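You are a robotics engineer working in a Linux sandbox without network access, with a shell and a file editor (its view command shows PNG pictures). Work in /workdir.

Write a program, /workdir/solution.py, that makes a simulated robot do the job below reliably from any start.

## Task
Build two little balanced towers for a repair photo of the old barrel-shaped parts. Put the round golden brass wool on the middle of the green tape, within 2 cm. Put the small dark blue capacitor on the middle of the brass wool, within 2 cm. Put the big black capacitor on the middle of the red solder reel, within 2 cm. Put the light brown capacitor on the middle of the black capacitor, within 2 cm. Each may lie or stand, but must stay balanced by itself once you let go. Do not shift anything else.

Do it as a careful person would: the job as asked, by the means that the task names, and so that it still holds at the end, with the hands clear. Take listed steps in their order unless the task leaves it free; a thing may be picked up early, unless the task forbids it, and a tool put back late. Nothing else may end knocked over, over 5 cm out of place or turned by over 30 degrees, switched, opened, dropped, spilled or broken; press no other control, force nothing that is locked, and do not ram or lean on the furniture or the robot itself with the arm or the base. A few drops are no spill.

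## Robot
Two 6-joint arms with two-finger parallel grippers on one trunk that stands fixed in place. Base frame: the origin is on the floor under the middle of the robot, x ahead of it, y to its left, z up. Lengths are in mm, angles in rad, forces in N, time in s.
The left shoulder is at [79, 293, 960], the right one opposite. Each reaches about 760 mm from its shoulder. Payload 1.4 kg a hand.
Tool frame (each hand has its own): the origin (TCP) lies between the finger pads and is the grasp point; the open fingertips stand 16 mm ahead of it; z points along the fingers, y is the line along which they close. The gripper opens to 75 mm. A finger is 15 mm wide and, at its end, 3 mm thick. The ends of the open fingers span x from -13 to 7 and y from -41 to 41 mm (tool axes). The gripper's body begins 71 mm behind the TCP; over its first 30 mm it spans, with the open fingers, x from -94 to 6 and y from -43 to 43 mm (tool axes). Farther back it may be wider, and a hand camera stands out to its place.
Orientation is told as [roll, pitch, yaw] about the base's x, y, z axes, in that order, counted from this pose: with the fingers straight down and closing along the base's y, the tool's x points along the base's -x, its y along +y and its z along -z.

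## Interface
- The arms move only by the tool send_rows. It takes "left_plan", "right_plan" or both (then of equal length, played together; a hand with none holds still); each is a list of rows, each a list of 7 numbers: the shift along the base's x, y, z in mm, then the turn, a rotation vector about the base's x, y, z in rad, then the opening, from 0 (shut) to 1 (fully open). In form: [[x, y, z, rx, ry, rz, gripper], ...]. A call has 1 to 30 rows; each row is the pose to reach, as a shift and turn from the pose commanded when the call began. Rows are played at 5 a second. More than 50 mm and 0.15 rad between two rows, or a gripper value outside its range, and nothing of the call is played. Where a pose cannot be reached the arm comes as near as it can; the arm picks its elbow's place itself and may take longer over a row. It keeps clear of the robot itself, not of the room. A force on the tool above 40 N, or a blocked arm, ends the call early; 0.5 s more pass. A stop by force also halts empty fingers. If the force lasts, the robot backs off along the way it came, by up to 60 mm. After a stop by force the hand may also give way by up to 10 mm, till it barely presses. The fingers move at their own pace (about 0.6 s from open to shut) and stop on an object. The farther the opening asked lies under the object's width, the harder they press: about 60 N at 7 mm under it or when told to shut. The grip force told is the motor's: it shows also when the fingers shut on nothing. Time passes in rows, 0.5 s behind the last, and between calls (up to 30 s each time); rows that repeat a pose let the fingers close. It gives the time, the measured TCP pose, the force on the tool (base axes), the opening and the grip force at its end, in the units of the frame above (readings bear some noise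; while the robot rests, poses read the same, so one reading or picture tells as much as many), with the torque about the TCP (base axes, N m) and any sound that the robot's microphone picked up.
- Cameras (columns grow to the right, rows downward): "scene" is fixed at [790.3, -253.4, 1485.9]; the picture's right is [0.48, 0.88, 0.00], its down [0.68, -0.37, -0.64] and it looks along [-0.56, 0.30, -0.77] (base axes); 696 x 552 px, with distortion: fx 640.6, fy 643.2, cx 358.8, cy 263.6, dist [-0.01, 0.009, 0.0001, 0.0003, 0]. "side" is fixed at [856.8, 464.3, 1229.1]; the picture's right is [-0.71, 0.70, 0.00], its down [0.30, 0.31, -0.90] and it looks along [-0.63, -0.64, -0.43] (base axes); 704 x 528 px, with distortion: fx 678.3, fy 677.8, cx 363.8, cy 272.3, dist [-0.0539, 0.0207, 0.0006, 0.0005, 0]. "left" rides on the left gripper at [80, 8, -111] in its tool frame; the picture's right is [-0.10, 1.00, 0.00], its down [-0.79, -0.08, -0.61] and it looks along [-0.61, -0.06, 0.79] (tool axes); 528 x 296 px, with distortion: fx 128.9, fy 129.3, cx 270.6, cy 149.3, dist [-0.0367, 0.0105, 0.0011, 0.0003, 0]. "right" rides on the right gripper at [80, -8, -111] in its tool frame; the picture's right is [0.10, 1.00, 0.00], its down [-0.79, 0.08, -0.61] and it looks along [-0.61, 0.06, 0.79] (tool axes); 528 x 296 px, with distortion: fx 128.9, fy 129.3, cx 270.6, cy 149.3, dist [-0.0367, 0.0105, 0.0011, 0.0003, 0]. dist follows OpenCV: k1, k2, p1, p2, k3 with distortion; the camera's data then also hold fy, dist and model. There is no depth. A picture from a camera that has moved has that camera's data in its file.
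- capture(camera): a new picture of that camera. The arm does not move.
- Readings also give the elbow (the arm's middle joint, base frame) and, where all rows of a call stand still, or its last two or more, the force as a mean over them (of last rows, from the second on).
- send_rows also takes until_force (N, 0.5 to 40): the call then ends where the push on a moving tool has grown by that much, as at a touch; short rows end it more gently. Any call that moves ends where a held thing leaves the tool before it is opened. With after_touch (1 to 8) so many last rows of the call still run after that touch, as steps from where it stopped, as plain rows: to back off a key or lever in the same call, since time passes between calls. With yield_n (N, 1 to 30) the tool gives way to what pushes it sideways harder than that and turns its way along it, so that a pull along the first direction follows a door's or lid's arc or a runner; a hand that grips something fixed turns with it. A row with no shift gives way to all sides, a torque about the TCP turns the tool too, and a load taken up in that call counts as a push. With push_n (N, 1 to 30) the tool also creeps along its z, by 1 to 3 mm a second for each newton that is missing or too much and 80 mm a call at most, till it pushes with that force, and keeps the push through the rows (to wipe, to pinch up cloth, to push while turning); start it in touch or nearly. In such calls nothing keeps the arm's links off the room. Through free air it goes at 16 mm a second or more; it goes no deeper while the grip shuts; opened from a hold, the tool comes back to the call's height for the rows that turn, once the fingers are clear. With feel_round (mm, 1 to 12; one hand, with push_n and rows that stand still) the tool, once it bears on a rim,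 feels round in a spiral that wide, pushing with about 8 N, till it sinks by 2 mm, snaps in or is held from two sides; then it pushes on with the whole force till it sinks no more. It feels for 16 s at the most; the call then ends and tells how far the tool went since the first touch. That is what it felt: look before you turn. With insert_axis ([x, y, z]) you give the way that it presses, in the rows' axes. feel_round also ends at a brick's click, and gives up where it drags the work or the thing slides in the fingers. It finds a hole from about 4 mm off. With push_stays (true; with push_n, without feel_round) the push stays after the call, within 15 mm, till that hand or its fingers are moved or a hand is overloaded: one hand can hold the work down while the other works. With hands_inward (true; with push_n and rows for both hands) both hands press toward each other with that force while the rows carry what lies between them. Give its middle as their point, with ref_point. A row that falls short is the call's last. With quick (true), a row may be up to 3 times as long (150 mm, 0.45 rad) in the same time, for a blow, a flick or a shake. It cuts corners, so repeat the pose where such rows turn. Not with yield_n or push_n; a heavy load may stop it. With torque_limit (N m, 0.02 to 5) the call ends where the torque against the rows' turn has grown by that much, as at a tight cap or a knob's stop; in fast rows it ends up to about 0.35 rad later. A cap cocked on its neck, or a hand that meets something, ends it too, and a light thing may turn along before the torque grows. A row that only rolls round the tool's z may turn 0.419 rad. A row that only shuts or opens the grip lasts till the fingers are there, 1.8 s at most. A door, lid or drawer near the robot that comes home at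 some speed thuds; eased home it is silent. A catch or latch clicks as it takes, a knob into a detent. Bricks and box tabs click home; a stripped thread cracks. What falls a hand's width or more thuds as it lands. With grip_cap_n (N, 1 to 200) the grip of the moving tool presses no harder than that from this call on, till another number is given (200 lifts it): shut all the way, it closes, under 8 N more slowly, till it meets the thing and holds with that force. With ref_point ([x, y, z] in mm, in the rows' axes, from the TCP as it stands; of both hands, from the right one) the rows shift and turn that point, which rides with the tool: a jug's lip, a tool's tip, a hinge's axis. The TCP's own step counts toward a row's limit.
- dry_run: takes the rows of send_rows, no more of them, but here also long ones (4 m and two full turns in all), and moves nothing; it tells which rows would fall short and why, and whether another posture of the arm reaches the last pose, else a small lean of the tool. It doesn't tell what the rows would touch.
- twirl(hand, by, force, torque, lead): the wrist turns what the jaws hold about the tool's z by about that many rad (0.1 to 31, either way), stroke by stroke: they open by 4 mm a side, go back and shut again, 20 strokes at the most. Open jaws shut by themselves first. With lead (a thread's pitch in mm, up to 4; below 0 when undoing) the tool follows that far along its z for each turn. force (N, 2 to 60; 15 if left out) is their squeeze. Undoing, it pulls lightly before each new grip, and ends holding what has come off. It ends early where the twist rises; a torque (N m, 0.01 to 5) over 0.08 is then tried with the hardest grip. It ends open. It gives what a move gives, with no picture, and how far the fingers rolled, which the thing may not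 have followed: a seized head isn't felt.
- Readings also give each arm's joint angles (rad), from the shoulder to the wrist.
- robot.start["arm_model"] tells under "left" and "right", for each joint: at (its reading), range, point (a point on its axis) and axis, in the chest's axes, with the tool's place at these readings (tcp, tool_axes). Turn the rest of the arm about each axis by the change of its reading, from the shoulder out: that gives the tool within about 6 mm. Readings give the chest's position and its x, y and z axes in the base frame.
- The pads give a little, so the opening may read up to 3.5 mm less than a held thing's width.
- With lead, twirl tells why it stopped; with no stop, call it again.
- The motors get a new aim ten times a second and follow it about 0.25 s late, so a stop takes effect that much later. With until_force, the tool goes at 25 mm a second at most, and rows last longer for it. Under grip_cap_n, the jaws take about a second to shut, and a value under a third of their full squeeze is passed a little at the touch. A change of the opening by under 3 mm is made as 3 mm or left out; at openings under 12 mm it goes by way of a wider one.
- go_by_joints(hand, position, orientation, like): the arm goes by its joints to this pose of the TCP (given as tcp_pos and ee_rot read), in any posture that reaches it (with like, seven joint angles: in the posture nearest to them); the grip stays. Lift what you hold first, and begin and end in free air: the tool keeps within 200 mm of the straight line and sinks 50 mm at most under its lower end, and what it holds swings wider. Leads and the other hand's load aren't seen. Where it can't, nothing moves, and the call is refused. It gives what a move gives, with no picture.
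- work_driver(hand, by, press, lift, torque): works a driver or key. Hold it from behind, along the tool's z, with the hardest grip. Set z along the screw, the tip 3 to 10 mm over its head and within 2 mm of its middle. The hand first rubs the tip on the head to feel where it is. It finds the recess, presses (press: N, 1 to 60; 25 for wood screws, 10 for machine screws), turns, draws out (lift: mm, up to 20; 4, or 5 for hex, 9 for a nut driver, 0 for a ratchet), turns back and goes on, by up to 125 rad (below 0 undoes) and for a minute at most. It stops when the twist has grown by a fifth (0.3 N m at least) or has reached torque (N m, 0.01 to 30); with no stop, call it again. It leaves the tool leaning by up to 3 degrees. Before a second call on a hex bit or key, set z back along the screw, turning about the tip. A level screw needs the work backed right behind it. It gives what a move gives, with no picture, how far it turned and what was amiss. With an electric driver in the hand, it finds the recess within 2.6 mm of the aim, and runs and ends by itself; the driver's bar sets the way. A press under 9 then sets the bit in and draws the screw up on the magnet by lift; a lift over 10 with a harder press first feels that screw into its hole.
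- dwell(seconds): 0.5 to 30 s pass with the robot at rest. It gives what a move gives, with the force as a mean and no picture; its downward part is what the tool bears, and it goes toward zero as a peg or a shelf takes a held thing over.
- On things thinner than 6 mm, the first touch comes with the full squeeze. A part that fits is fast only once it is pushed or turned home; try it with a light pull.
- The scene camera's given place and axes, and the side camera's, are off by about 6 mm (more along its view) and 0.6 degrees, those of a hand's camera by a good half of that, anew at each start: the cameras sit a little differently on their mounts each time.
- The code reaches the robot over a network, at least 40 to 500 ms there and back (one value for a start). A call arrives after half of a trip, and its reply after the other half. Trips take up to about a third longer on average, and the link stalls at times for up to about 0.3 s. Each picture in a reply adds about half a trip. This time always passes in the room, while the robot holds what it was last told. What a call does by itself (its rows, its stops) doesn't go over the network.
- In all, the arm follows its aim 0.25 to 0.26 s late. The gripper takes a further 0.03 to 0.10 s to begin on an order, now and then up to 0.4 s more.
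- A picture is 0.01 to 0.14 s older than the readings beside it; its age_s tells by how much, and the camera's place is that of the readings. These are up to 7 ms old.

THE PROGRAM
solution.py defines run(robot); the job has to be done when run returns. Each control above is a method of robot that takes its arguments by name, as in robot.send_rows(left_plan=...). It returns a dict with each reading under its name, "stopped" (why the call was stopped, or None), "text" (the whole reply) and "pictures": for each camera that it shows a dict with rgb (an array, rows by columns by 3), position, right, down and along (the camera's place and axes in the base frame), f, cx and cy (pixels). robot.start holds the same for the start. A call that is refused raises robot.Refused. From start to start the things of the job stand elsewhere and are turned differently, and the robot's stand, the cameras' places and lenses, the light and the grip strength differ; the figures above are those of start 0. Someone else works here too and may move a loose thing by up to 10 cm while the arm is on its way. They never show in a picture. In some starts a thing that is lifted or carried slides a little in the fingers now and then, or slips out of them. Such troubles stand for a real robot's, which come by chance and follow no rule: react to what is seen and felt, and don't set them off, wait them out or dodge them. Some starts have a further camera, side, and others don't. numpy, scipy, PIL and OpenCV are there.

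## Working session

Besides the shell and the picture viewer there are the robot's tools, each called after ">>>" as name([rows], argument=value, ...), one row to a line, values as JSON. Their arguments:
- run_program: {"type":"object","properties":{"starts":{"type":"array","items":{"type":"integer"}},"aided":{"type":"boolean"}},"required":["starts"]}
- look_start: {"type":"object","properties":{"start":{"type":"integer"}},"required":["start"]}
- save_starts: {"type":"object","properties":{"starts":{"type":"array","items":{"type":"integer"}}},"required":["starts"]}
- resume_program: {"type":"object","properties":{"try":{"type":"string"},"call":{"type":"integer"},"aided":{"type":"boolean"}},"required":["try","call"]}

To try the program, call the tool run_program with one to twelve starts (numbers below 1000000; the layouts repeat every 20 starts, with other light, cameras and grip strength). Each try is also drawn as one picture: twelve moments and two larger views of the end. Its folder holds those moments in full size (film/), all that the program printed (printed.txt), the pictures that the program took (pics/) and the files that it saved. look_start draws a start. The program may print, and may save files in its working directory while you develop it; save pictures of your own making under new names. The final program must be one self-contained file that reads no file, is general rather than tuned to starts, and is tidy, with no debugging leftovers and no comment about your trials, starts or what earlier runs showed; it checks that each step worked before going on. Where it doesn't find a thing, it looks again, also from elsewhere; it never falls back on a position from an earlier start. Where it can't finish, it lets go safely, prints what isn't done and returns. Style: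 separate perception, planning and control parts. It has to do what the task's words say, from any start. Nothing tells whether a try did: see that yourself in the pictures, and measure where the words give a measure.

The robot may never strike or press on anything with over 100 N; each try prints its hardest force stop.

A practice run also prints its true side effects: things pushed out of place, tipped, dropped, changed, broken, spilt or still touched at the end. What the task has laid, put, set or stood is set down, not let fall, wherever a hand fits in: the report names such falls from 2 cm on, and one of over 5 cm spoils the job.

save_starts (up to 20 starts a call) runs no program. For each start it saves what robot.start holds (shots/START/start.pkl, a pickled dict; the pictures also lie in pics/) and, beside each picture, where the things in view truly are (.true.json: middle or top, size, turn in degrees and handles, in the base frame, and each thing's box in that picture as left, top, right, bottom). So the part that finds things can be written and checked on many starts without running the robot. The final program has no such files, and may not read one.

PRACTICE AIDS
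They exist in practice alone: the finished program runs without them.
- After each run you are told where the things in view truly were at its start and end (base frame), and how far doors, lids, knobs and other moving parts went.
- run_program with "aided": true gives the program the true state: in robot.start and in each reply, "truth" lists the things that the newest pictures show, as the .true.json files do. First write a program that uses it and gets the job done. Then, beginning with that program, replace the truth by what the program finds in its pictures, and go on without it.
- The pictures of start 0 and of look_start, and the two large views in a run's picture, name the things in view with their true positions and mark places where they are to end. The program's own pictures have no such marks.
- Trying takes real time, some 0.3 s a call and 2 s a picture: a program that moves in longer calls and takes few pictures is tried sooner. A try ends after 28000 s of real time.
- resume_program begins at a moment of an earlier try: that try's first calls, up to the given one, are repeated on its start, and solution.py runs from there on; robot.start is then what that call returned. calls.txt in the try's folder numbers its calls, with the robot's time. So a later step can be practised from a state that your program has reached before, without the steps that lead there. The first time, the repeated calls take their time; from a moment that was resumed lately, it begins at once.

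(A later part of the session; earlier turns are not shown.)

```bash
cd /workdir && head -20 runs/010_start1/printed.txt | cut -c1-200; sed -n 1,150p runs/010_start1/verb.txt | cut -c1-190
```

```text
PLAN wool tape ('right', 'cost 0.1 lean 20 head 20', 'tape') call 6
   recover wool right False
   recover wool scene True [ 539.  -173.   792.2] None roll -126 true [ 538.  -174.   791.7]
Setback: the brass wool has been moved.
PLAN wool tape ('right', 'cost 0.1 lean 20 head 10', 'tape') call 12
Setback: the fingers do not get round the brass wool.
PLAN wool tape ('right', 'cost 0.1 lean 20 head 10', 'tape') call 52
Setback: the fingers do not get round the brass wool.
PLAN wool tape ('right', 'cost 0.1 lean 20 head 10', 'tape') call 92
   recover wool right False
   recover wool scene False
   recover tape right False
   recover tape scene False
   let go wool est [-5.4  0.6  4.9] true [-9.2  0.  -0.3] tilt 0 held [-2.2  0.  15. ] call 160
   recover wool right False
   laid wool est [-5.4  0.6  0. ] true [-9.2  0.  -0.3] tilt 0 roll 180 known False
   recover tape scene True [481.5   6.4 788.8] None roll -5 true [478.    3.  789.5]
PLAN blue wool ('left', 'cost 0.1 lean 20 head -61', 'wool') call 164
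   let go blue est [ 4.7  0.3 -1.8] true [ 4.5 -0.2  0.3] tilt 0 held [-4.4  0.4 14.7] call 198
   laid blue est [3.4 0.8 0. ] true [ 4.5 -0.2  0.3] tilt 0 roll 0 known True
   search tape [(0.85, '[482.4   5.8 789.5]', None)]
      tape  sc 0.93 sur  0.4 nz  9.7 [-0.  -0.  -9.5] [0.7 0.1] sd [0.  0.  1.1]
   recover tape scene True [482.3   1.3 791.5] None roll 78 true [478.    3.  789.5]
   search reel [(0.65, '[422.4 108.  796. ]', None), (0.16, '[414.5 105.7 796. ]', None), (0.1, '[607.9 203.7 796. ]', None), (0.07, '[ 616.9 -226.1  796. ]', None)]
      reel  sc 0.77 sur  2.7 nz 23.2 [-0.  -0.2 11.6] [ 2.4 -0.1] sd [0.1 0.1 4.4]
   recover reel scene True [422.1 108.6 793.9] None roll 92 true [418.3 108.1 794. ]
   search wool [(0.39, '[ 515.5 -115.2  791.9]', None), (0.03, '[585.7 346.6 791.9]', None), (0.02, '[681.2  -4.7 791.9]', None), (0.01, '[705.2  70.9 791.9]', None)]
      wool  sc 0.65 sur  1.4 nz 26.8 [ 0.3  0.3 24. ] [-6.  -2.2] sd [ 0.4  0.4 17.2]
   recover wool scene True [ 515.8 -114.9  791.8] None roll -110 true [ 512.  -114.   791.7]
   search brown [(0.92, '[ 338.2 -129.6  788.8]', None)]
      brown sc 0.95 sur  0.1 nz  5.6 [-0.   0.1  2.6] [-0.1  0.4 -0.4] sd [0.  0.1 2.1]
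   recover brown scene True [ 338.  -129.4  788.7] None roll -0 true [ 334. -127.  789.]
   search black [(0.87, '[329.4  72.9 790.7]', None)]
      black sc 0.92 sur  3.1 nz  8.5 [-0.4  0.4 11.9] [-1.1 -1.   4.3] sd [0.2 0.1 3.2]
   recover black scene True [329.2  74.2 790.8] None roll 0 true [324.   73.1 791. ]
   search blue [(0.69, '[318.9 -25.7 787.8]', None), (0.16, '[581.4 137.7 787.8]', None), (0.14, '[655.9 -89.5 787.8]', None), (0.08, '[593.  -41.5 787.8]', None)]
      blue  sc 0.89 sur  1.2 nz 11.0 [ 0.4 -0.1  7.4] [-0.5 -0.   2.8] sd [0.1 0.1 3.3]
   recover blue scene True [318.5 -25.4 787.4] None roll 0 true [315.8 -27.5 788. ]
#1 l 10 [-32.5 306.7 -14.6] [ 0.5  0.2 34.5] -> [273.8 444.  998. ] F [3.7, 1.2, 2.6] w 75.1 
#2 capture left
#3 r 6 [ 8.7 19.8 36.3] [  0.5  -0.3 -34.3] -> [ 270.2 -443.   998.6] F [-0.1, 0.4, -1.8] w 75.1 
#4 capture right
#5 capture scene
      tape  sc 0.93 sur  0.5 nz  7.9 [-0.1 -0.1 -8.4] [0.4 0.2] sd [0.  0.  0.8]
      reel  sc 0.75 sur  2.0 nz 20.1 [-0.2  0.1  6.8] [1.5 1.3] sd [0.1 0.1 3.3]
      wool  sc 0.66 sur  1.8 nz 26.9 [0.1 0.4 1.9] [-7.4 -3.3] sd [ 0.3  0.4 15.7]
      brown sc 0.95 sur  0.1 nz  5.5 [ 0.  -0.   4.8] [ 0.   0.1 -0.3] sd [0.  0.1 1.9]
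      black sc 0.84 sur  0.5 nz 10.2 [ 0.2 -0.3  0.4] [-0.1 -0.9 -0.6] sd [0.1 0.2 2.9]
      blue  sc 0.89 sur  1.9 nz 10.7 [ 0.  -0.1 11.1] [0.1 0.3 3.5] sd [0.1 0.1 7.1]
   seen ['black', 'blue', 'brown', 'reel', 'tape', 'wool'] 
SURVEY {'tape': '[ 3.8 -0.1 -1.3]', 'reel': '[ 3.1  2.2 -1.3]', 'wool': '[ 3.6 -0.5 -1. ]', 'brown': '[ 3.5 -2.  -1.3]', 'black': '[ 4.8  0.3 -1.3]', 'blue': '[ 2.8  1.1 -1.3]'} bench 778.7
PLAN wool tape ('right', 'cost 0.1 lean 20 head 20', 'tape') call 6
#6 r 13 [ 221.   319.7 -139.5] [ -2.6 -20.6  53.6] -> [ 488.5 -124.6  862.6] F [-6.0, -1.6, 0.1] w 70.9 
#7 capture right
      tape  sc 0.90 sur  0.8 nz 11.6 [ 3.5  5.1 -0.1] [ 0.6 -1.8] sd [0.  0.  0.5]
      reel  sc 0.64 sur  3.3 nz 23.3 [-2.9 -0.1  0.9] [ 1.2 -1.7] sd [0.1 0.1 1.3]
      wool  sc -0.00 sur  9.5 nz  3.8 [-3.8 -2.   9.5] [2.9 9.9] sd [0.6 0.9 6.6]
      wool  sc -0.00 sur  3.9 nz  3.5 [-6.  -2.   8.1] [4.9 8.5] sd [0.5 0.9 6.5]
   search wool [(0.21, '[ 540.3 -169.8  792.3]', None), (0.2, '[ 539.2 -172.3  792.3]', None), (0.0, '[ 573.1 -104.4  792.3]', None), (0.0, '[ 567.5 -115.9  792.3]', None)]
   recover wool right False
   seen ['reel', 'tape'] err [ 1.8 -2.2 -1.5 -0.5  2.4  0.9] 
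#8 capture scene
      brown sc 0.95 sur  0.1 nz  5.5 [ 0.  -0.   6.2] [-0.   0.1 -0.4] sd [0.  0.  1.8]
      black sc 0.25 sur  2.1 nz 12.1 [ -0.2  -0.5 -11.7] [-0.7 -2.7 -3.2] sd [0.3 0.5 7. ]
      blue  sc 0.91 sur  2.2 nz 11.9 [-0.1 -0.3 23.6] [ 0.9 -2.   1.6] sd [0.2 0.2 5.4]
   search wool [(0.44, '[ 538.8 -173.   792.1]', None), (0.05, '[594.2 351.  792.1]', None), (0.04, '[582.1 351.2 792.1]', None), (0.01, '[414.8 -90.8 792.1]', None)]
      wool  sc 0.60 sur  1.5 nz 23.1 [0.3 0.1 3. ] [-6.3 -4.3] sd [ 0.3  0.4 14.1]
   recover wool scene True [ 539.  -173.   792.2] None roll -126 true [ 538.  -174.   791.7]
   seen ['blue', 'brown', 'wool'] 
#9 r 5 [-13.7  -6.   47.7] [0. 0. 0.] -> [ 475.1 -131.   898.7] F [0.8, 0.3, -2.2] w 70.9 
#10 r 12 [-206.2 -311.   102.4] [  1.4  17.  -54.7] -> [ 274.6 -441.4 1008.8] F [0.1, 2.3, 0.1] w 70.9 
#11 capture scene
      tape  sc 0.93 sur  0.5 nz  7.9 [-0.  -0.  -7.7] [0.4 0.2] sd [0.  0.  0.8]
      reel  sc 0.75 sur  1.6 nz 20.0 [-0.1 -0.   5. ] [1.2 1.5] sd [0.1 0.1 3.3]
      wool  sc 0.64 sur  1.5 nz 27.7 [ 0.3 -0.3  8.2] [-6.6 -2.2] sd [ 0.3  0.4 12.3]
      brown sc 0.95 sur  0.0 nz  5.5 [-0.   0.   2.3] [-0.   0.3 -0.2] sd [0.  0.1 2.1]
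      black sc 0.84 sur  0.5 nz 10.7 [-0.   0.2 -4.9] [ 0.5 -0.6  1.6] sd [0.1 0.2 3.6]
      blue  sc 0.89 sur  1.6 nz 12.4 [0.  0.  8.9] [-0.3  0.4  3. ] sd [0.1 0.1 6.4]
   seen ['black', 'blue', 'brown', 'reel', 'tape', 'wool'] 
SURVEY {'tape': '[0.9 2.  0.1]', 'reel': '[0.1 4.3 0. ]', 'wool': '[1.1 1.1 0.3]', 'brown': '[0.8 0.1 0. ]', 'black': '[1.9 2.3 0. ]', 'blue': '[-0.1  3.2  0. ]'} bench 780.0
PLAN wool tape ('right', 'cost 0.1 lean 20 head 10', 'tape') call 12
#12 r 12 [ 238.6  264.5 -148. ] [ -1.7 -17.9  43.9] -> [ 506.7 -180.2  864.2] F [-4.3, -2.1, -0.4] w 70.9 
#13 capture right
      tape  sc 0.89 sur  0.2 nz 10.8 [-0.9  2.1 -0.6] [-0.1 -1. ] sd [0.  0.  0.4]
      wool  sc 0.56 sur  1.7 nz 23.2 [ 2.1  1.6 10.9] [2.3 2.8] sd [0.4 0.4 4.8]
      wool  sc 0.56 sur  1.0 nz 23.0 [2.2 0.7 5.9] [ 0.8 -5.5] sd [0.4 0.4 5. ]
   seen ['tape', 'wool'] err [-1.8 -1.1 -0.3 -0.4  1.7 -0.2] 
#14 r 4 [ 18.3   5.9 -27.1] [-1.3 -1.3  0.9] -> [ 513.9 -177.1  853.4] F [1.3, -0.1, -1.3] w 70.9 stopped in row 3 (right hand): the force on the tool changed by as much as was asked; the co
#15 r 2 [ 11.3   2.  -16.3] [-0. -0.  0.] -> [ 514.  -177.1  852.8] F [-1.6, -1.2, -1.0] w 70.9 stopped in row 1 (right hand): the force on the tool changed by as much as was asked; the comm
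#16 r 2 [ 11.2   2.  -15.7] [-0. -0.  0.] -> [ 516.2 -176.6  850.9] F [3.2, 0.2, -1.1] w 70.9 stopped in row 2 (right hand): the force on the tool changed by as much as was asked; the comman
#17 r 2 [  9.    1.6 -13.8] [-0. -0.  0.] -> [ 518.1 -176.   850.4] F [-3.8, -2.0, -0.2] w 70.9 stopped in row 2 (right hand): the force on the tool changed by as much as was asked; the comm
#18 r 2 [  7.    1.2 -13.3] [-0. -0.  0.] -> [ 518.2 -176.1  849.7] F [-0.4, -0.4, 0.6] w 70.9 stopped in row 2 (right hand): the force on the tool changed by as much as was asked; the comma
#19 r 2 [  6.9   1.2 -12.6] [-0. -0.  0.] -> [ 518.8 -176.6  847.9] F [1.3, 0.8, -0.5] w 70.9 stopped in row 2 (right hand): the force on the tool changed by as much as was asked; the comman
#20 r 2 [  6.4   1.1 -10.8] [-0. -0.  0.] -> [ 519.6 -175.8  846.9] F [0.9, -0.7, -0.1] w 70.9 stopped in row 2 (right hand): the force on the tool changed by as much as was asked; the comma
#21 r 2 [ 5.5  1.  -9.8] [-0. -0.  0.] -> [ 520.  -175.6  846.5] F [1.9, 0.6, 0.0] w 70.9 stopped in row 2 (right hand): the force on the tool changed by as much as was asked; the commanded 
#22 capture right
      tape  sc 0.89 sur  0.7 nz 11.3 [ 1.2  0.7 -1.5] [-0.2 -0.3] sd [0.  0.  0.4]
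      wool  sc 0.58 sur  2.0 nz 23.7 [ 1.  -0.5 12.8] [ 0.3 -3.4] sd [0.5 0.4 4.8]
   seen ['tape', 'wool'] err [-1.5 -1.6 -0.3 -0.8  1.8 -0.2] 
#23 r 4 [ 11.8   3.2 -29.4] [-0. -0.  0.] -> [ 520.5 -175.4  845.6] F [-0.4, -1.3, 0.6] w 70.9 stopped in row 2 (right hand): the force on the tool changed by as much as was asked; the comma
#24 r 4 [ 11.3   3.  -28.5] [-0. -0.  0.] -> [ 520.5 -175.3  845.2] F [0.2, -0.1, 0.0] w 70.9 stopped in row 2 (right hand): the force on the tool changed by as much as was asked; the comman
#25 r 4 [ 11.3   2.9 -28.1] [-0. -0.  0.] -> [ 520.8 -175.3  844.5] F [0.3, -0.5, 0.4] w 70.9 stopped in row 2 (right hand): the force on the tool changed by as much as was asked; the comman
#26 r 3 [ 11.    2.9 -27.4] [-0. -0.  0.] -> [ 521.  -175.2  843.7] F [-2.0, -0.9, -1.2] w 70.9 stopped in row 1 (right hand): the force on the tool changed by as much as was asked; the comm
#27 r 3 [ 10.8   2.8 -26.6] [-0. -0.  0.] -> [ 521.4 -175.2  843.2] F [1.0, 0.7, -0.3] w 70.9 stopped in row 1 (right hand): the force on the tool changed by as much as was asked; the comman
#28 r 3 [ 10.4   2.8 -26.1] [-0. -0.  0.] -> [ 521.6 -174.9  842.8] F [-1.8, -0.8, -0.8] w 70.9 stopped in row 1 (right hand): the force on the tool changed by as much as was asked; the comm
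#29 r 3 [ 10.3   1.8 -25.7] [-0. -0.  0.] -> [ 521.8 -175.   842.1] F [0.7, 0.6, 0.4] w 70.9 stopped in row 1 (right hand): the force on the tool changed by as much as was asked; the command
#30 r 3 [ 10.    2.6 -25. ] [-0. -0.  0.] -> [ 521.9 -174.8  841.7] F [-1.9, -0.7, 0.3] w 70.9 stopped in row 1 (right hand): the force on the tool changed by as much as was asked; the comma
#31 capture right
      tape  sc 0.89 sur  0.2 nz 10.6 [-0.  -0.1 -1.2] [-0.5 -0.1] sd [0.  0.  0.3]
      wool  sc 0.57 sur  0.9 nz 22.2 [-0.1  0.3  2.6] [2.9 5.1] sd [0.4 0.4 3.8]
   seen ['tape', 'wool'] err [-1.7 -1.4 -0.5 -0.7  1.7 -0.4] 
#32 r 5 [ 15.    2.6 -37.6] [-0. -0.  0.] -> [ 522.1 -174.7  841.3] F [-1.5, -0.5, 1.0] w 70.9 stopped in row 1 (right hand): the force on the tool changed by as much as was asked; the comma
#33 r 5 [ 14.7   2.6 -37.2] [-0. -0.  0.] -> [ 522.5 -175.5  840.2] F [-3.3, -1.1, -0.7] w 70.9 stopped in row 2 (right hand): the force on the tool changed by as much as was asked; the comm
#34 r 4 [ 14.3   3.7 -36.1] [-0. -0.  0.] -> [ 522.7 -174.6  840.1] F [-2.9, -1.0, -0.4] w 70.9 stopped in row 1 (right hand): the force on the tool changed by as much as was asked; the comm
#35 r 4 [ 14.1   2.5 -36. ] [-0. -0.  0.] -> [ 523.1 -175.3  838.9] F [0.4, -0.5, -0.7] w 70.9 stopped in row 1 (right hand): the force on the tool changed by as much as was asked; the comma
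#36 r 4 [ 13.7   3.5 -34.8] [-0. -0.  0.] -> [ 523.1 -174.6  838.5] F [0.8, 0.1, 0.5] w 70.9 stopped in row 1 (right hand): the force on the tool changed by as much as was asked; the command
#37 r 4 [ 13.8   2.4 -34.4] [-0. -0.  0.] -> [ 523.4 -174.2  837.4] F [-0.1, 0.1, 0.2] w 70.9 stopped in row 1 (right hand): the force on the tool changed by as much as was asked; the comman
#38 r 4 [ 13.4   2.4 -33.3] [-0. -0.  0.] -> [ 523.7 -174.9  836.7] F [-2.8, -1.7, -0.9] w 70.9 stopped in row 1 (right hand): the force on the tool changed by as much as was asked; the comm
#39 r 4 [ 13.1   3.1 -32.6] [-0. -0.  0.] -> [ 524.1 -174.3  836. ] F [0.9, 0.8, -0.3] w 70.9 stopped in row 1 (right hand): the force on the tool changed by as much as was asked; the comman
#40 capture right
      tape  sc 0.89 sur  0.1 nz 11.3 [-0.1 -0.1 -0.4] [-0.5 -0.3] sd [0.  0.  0.3]
      wool  sc 0.52 sur  1.2 nz 24.1 [0.6 0.1 4.2] [3.  5.1] sd [0.5 0.4 4.6]
   seen ['tape', 'wool'] err [-1.9 -1.7 -0.4 -0.7  1.7 -0.4] 
#41 r 4 [ 13.    2.3 -32. ] [-0. -0.  0.] -> [ 524.4 -174.8  834.5] F [1.2, 0.4, -0.1] w 70.9 stopped in row 2 (right hand): the force on the tool changed by as much as was asked; the comman
#42 r 4 [ 12.7   3.3 -30.5] [-0. -0.  0.] -> [ 524.6 -174.2  834.3] F [0.7, -0.3, -0.2] w 70.9 stopped in row 1 (right hand): the force on the tool changed by as much as was asked; the comma
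#43 r 4 [ 12.5   2.2 -30.3] [-0. -0.  0.] -> [ 525.1 -174.4  833.5] F [0.0, 1.3, -0.3] w 70.9 stopped in row 1 (right hand): the force on the tool changed by as much as was asked; the comman
#44 r 4 [ 12.    2.9 -29.5] [-0. -0.  0.] -> [ 525.5 -174.4  833. ] F [0.3, 0.9, -1.4] w 70.9 stopped in row 1 (right hand): the force on the tool changed by as much as was asked; the comman
#45 r 4 [ 11.6   2.9 -29. ] [-0. -0.  0.] -> [ 527.3 -173.9  832.5] F [1.1, 0.8, 0.4] w 70.9 stopped in row 2 (right hand): the force on the tool changed by as much as was asked; the command
#46 r 4 [  9.9   1.7 -28.5] [-0. -0.  0.] -> [ 527.1 -173.8  832.4] F [0.9, -0.2, 0.6] w 70.9 stopped in row 2 (right hand): the force on the tool changed by as much as was asked; the comman
#47 r 4 [ 10.1   1.8 -28.4] [-0. -0.  0.] -> [ 528.  -174.   827.7] F [2.5, 0.6, -0.5] w 70.9 stopped in row 2 (right hand): the force on the tool changed by as much as was asked; the comman
#48 r 3 [  9.1   2.5 -23.7] [-0. -0.  0.] -> [ 528.  -173.6  825.9] F [0.9, -0.5, 1.0] w 70.9 stopped in row 2 (right hand): the force on the tool changed by as much as was asked; the comman
#49 r 6 [-16.6  -3.   47.1] [0. 0. 0.] -> [ 513.2 -176.9  868.8] F [9.1, 3.2, -1.1] w 70.9 
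#50 r 12 [-240.8 -265.4  131. ] [  3.8  19.5 -43. ] -> [ 272.6 -443.8 1004.1] F [5.9, -2.2, 3.1] w 70.9 
#51 capture scene
      tape  sc 0.93 sur  0.4 nz  7.9 [-0.  -0.  -7.2] [0.4 0.1] sd [0.  0.  0.8]
      reel  sc 0.75 sur  1.1 nz 20.2 [ 0. -0.  7.] [1.3 0.5] sd [0.1 0.1 3. ]
      wool  sc 0.64 sur  1.2 nz 27.8 [ 0.   0.1 11.4] [-6.3 -1.7] sd [ 0.3  0.4 13. ]
      brown sc 0.95 sur  0.3 nz  5.4 [ 0.  -0.1  8.7] [ 0.1 -0.2 -0.4] sd [0.  0.1 1.8]
      black sc 0.84 sur  0.2 nz  9.2 [ 0.1  0.  -1.9] [ 0.2 -0.3  0.8] sd [0.2 0.2 4. ]
      blue  sc 0.89 sur  1.3 nz 10.8 [ 0.1  0.2 13.6] [-0.4 -0.3  2.1] sd [0.1 0.1 3.2]
   seen ['black', 'blue', 'brown', 'reel', 'tape', 'wool'] 
SURVEY {'tape': '[ 2.2  1.9 -0.5]', 'reel': '[ 1.6  4.  -0.6]', 'wool': '[ 2.5  1.6 -0.3]', 'brown': '[ 2.2  0.1 -0.5]', 'black': '[ 3.4  2.  -0.5]', 'blue': '[ 1.4  3.1 -0.6]'} bench 779.5
PLAN wool tape ('right', 'cost 0.1 lean 20 head 10', 'tape') call 52
#52 r 12 [ 242.8  267.3 -144.2] [ -3.  -18.9  43.8] -> [ 511.2 -175.8  862.2] F [-2.7, -0.3, 1.3] w 70.9 
#53 capture right
      tape  sc 0.89 sur  0.3 nz 10.8 [-0.6  2.5 -0.5] [-0.1 -1.2] sd [0.  0.  0.4]
      wool  sc 0.57 sur  0.8 nz 21.2 [ 0.7 -1.6 -4.3] [ 3.2 -2.4] sd [0.5 0.5 5.2]
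      wool  sc 0.56 sur  0.7 nz 21.2 [ 0.6 -1.9 -7.3] [ 1.8 -2.6] sd [0.5 0.4 5.2]
   seen ['tape', 'wool'] err [ 0.8 -0.2 -0.5 -0.7  1.6  0.5] 
#54 r 3 [ 10.7   1.9 -25.2] [-0. -0. -0.] -> [ 513.  -175.3  858.4] F [3.5, 1.2, 0.4] w 70.9 stopped in row 1 (right hand): the force on the tool changed by as much as was asked; the command
#55 r 3 [  8.9   1.6 -21.4] [-0. -0. -0.] -> [ 513.  -175.3  857.9] F [-7.9, -2.2, -1.2] w 70.9 stopped in row 2 (right hand): the force on the tool changed by as much as was asked; the comm
#56 r 3 [  8.9   1.6 -20.9] [-0. -0. -0.] -> [ 514.  -175.5  856.4] F [-1.6, -0.2, -0.5] w 70.9 stopped in row 2 (right hand): the force on the tool changed by as much as was asked; the comm
#57 r 3 [  7.9   1.4 -19.4] [-0. -0. -0.] -> [ 514.2 -175.1  856.4] F [-1.0, -0.5, 0.7] w 70.9 stopped in row 2 (right hand): the force on the tool changed by as much as was asked; the comma
#58 r 3 [  7.7   1.4 -19.4] [-0. -0. -0.] -> [ 514.7 -175.3  855.6] F [0.5, -0.3, 0.0] w 70.9 stopped in row 2 (right hand): the force on the tool changed by as much as was asked; the comman
#59 r 2 [  7.2   1.3 -18.6] [-0. -0. -0.] -> [ 515.3 -174.4  855.5] F [-0.3, -0.2, 0.0] w 70.9 stopped in row 1 (right hand): the force on the tool changed by as much as was asked; the comma
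#60 r 2 [  6.8  -0.8 -18.5] [-0. -0. -0.] -> [ 515.  -175.2  853.8] F [-0.1, 0.1, -0.5] w 70.9 stopped in row 1 (right hand): the force on the tool changed by as much as was asked; the comma
#61 r 2 [  6.9   1.2 -16.8] [-0. -0. -0.] -> [ 515.6 -174.5  853.2] F [1.7, 0.5, 0.6] w 70.9 stopped in row 1 (right hand): the force on the tool changed by as much as was asked; the command
#62 capture right
      tape  sc 0.89 sur  0.2 nz  9.7 [-0.2  0.4 -0.2] [-0.3 -0.5] sd [0.  0.  0.4]
      wool  sc 0.58 sur  0.8 nz 21.4 [ 0.1  1.1 -1.9] [ 0.8 -4. ] sd [0.4 0.4 4.2]
   seen ['tape', 'wool'] err [ 0.6 -0.4 -1.2 -0.5  2.   0.5] 
#63 r 4 [ 13.7   0.8 -35.1] [-0.9 -1.7 -1. ] -> [ 516.3 -175.   853.3] F [-0.8, -0.8, -0.1] w 70.9 stopped in row 1 (right hand): the force on the tool changed by as much as was asked; the c
#64 r 4 [ 13.    1.3 -35.2] [-1.  -1.6 -1. ] -> [ 516.3 -174.4  853. ] F [0.7, 0.6, 0.2] w 70.9 stopped in row 1 (right hand): the force on the tool changed by as much as was asked; the comm
#65 r 4 [ 13.    0.7 -34.9] [-0.9 -1.6 -1. ] -> [ 516.6 -174.8  852.7] F [-1.3, 0.4, -0.8] w 70.9 stopped in row 1 (right hand): the force on the tool changed by as much as was asked; the co
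#66 r 4 [ 12.7   1.1 -34.6] [-0.9 -1.6 -1. ] -> [ 516.8 -174.2  852.7] F [0.9, -0.2, 0.2] w 70.9 stopped in row 1 (right hand): the force on the tool changed by as much as was asked; the com
#67 r 4 [ 12.5   0.5 -34.6] [-0.9 -1.5 -1. ] -> [ 516.5 -174.9  852.4] F [-1.5, 0.3, 0.0] w 70.9 stopped in row 1 (right hand): the force on the tool changed by as much as was asked; the com
#68 r 4 [ 12.8   1.2 -34.3] [-0.9 -1.6 -1. ] -> [ 516.8 -174.4  852.3] F [0.1, 0.6, -0.4] w 70.9 stopped in row 1 (right hand): the force on the tool changed by as much as was asked; the com
#69 r 4 [ 12.5   0.7 -34.2] [-0.9 -1.5 -1. ] -> [ 517.6 -174.7  851.9] F [0.3, -1.0, 0.3] w 70.9 stopped in row 1 (right hand): the force on the tool changed by as much as was asked; the com
#70 r 4 [ 11.7   1.  -33.8] [-0.9 -1.4 -0.9] -> [ 517.5 -174.4  851.3] F [-0.5, 0.7, 0.6] w 70.9 stopped in row 1 (right hand): the force on the tool changed by as much as was asked; the com
#71 capture right
```

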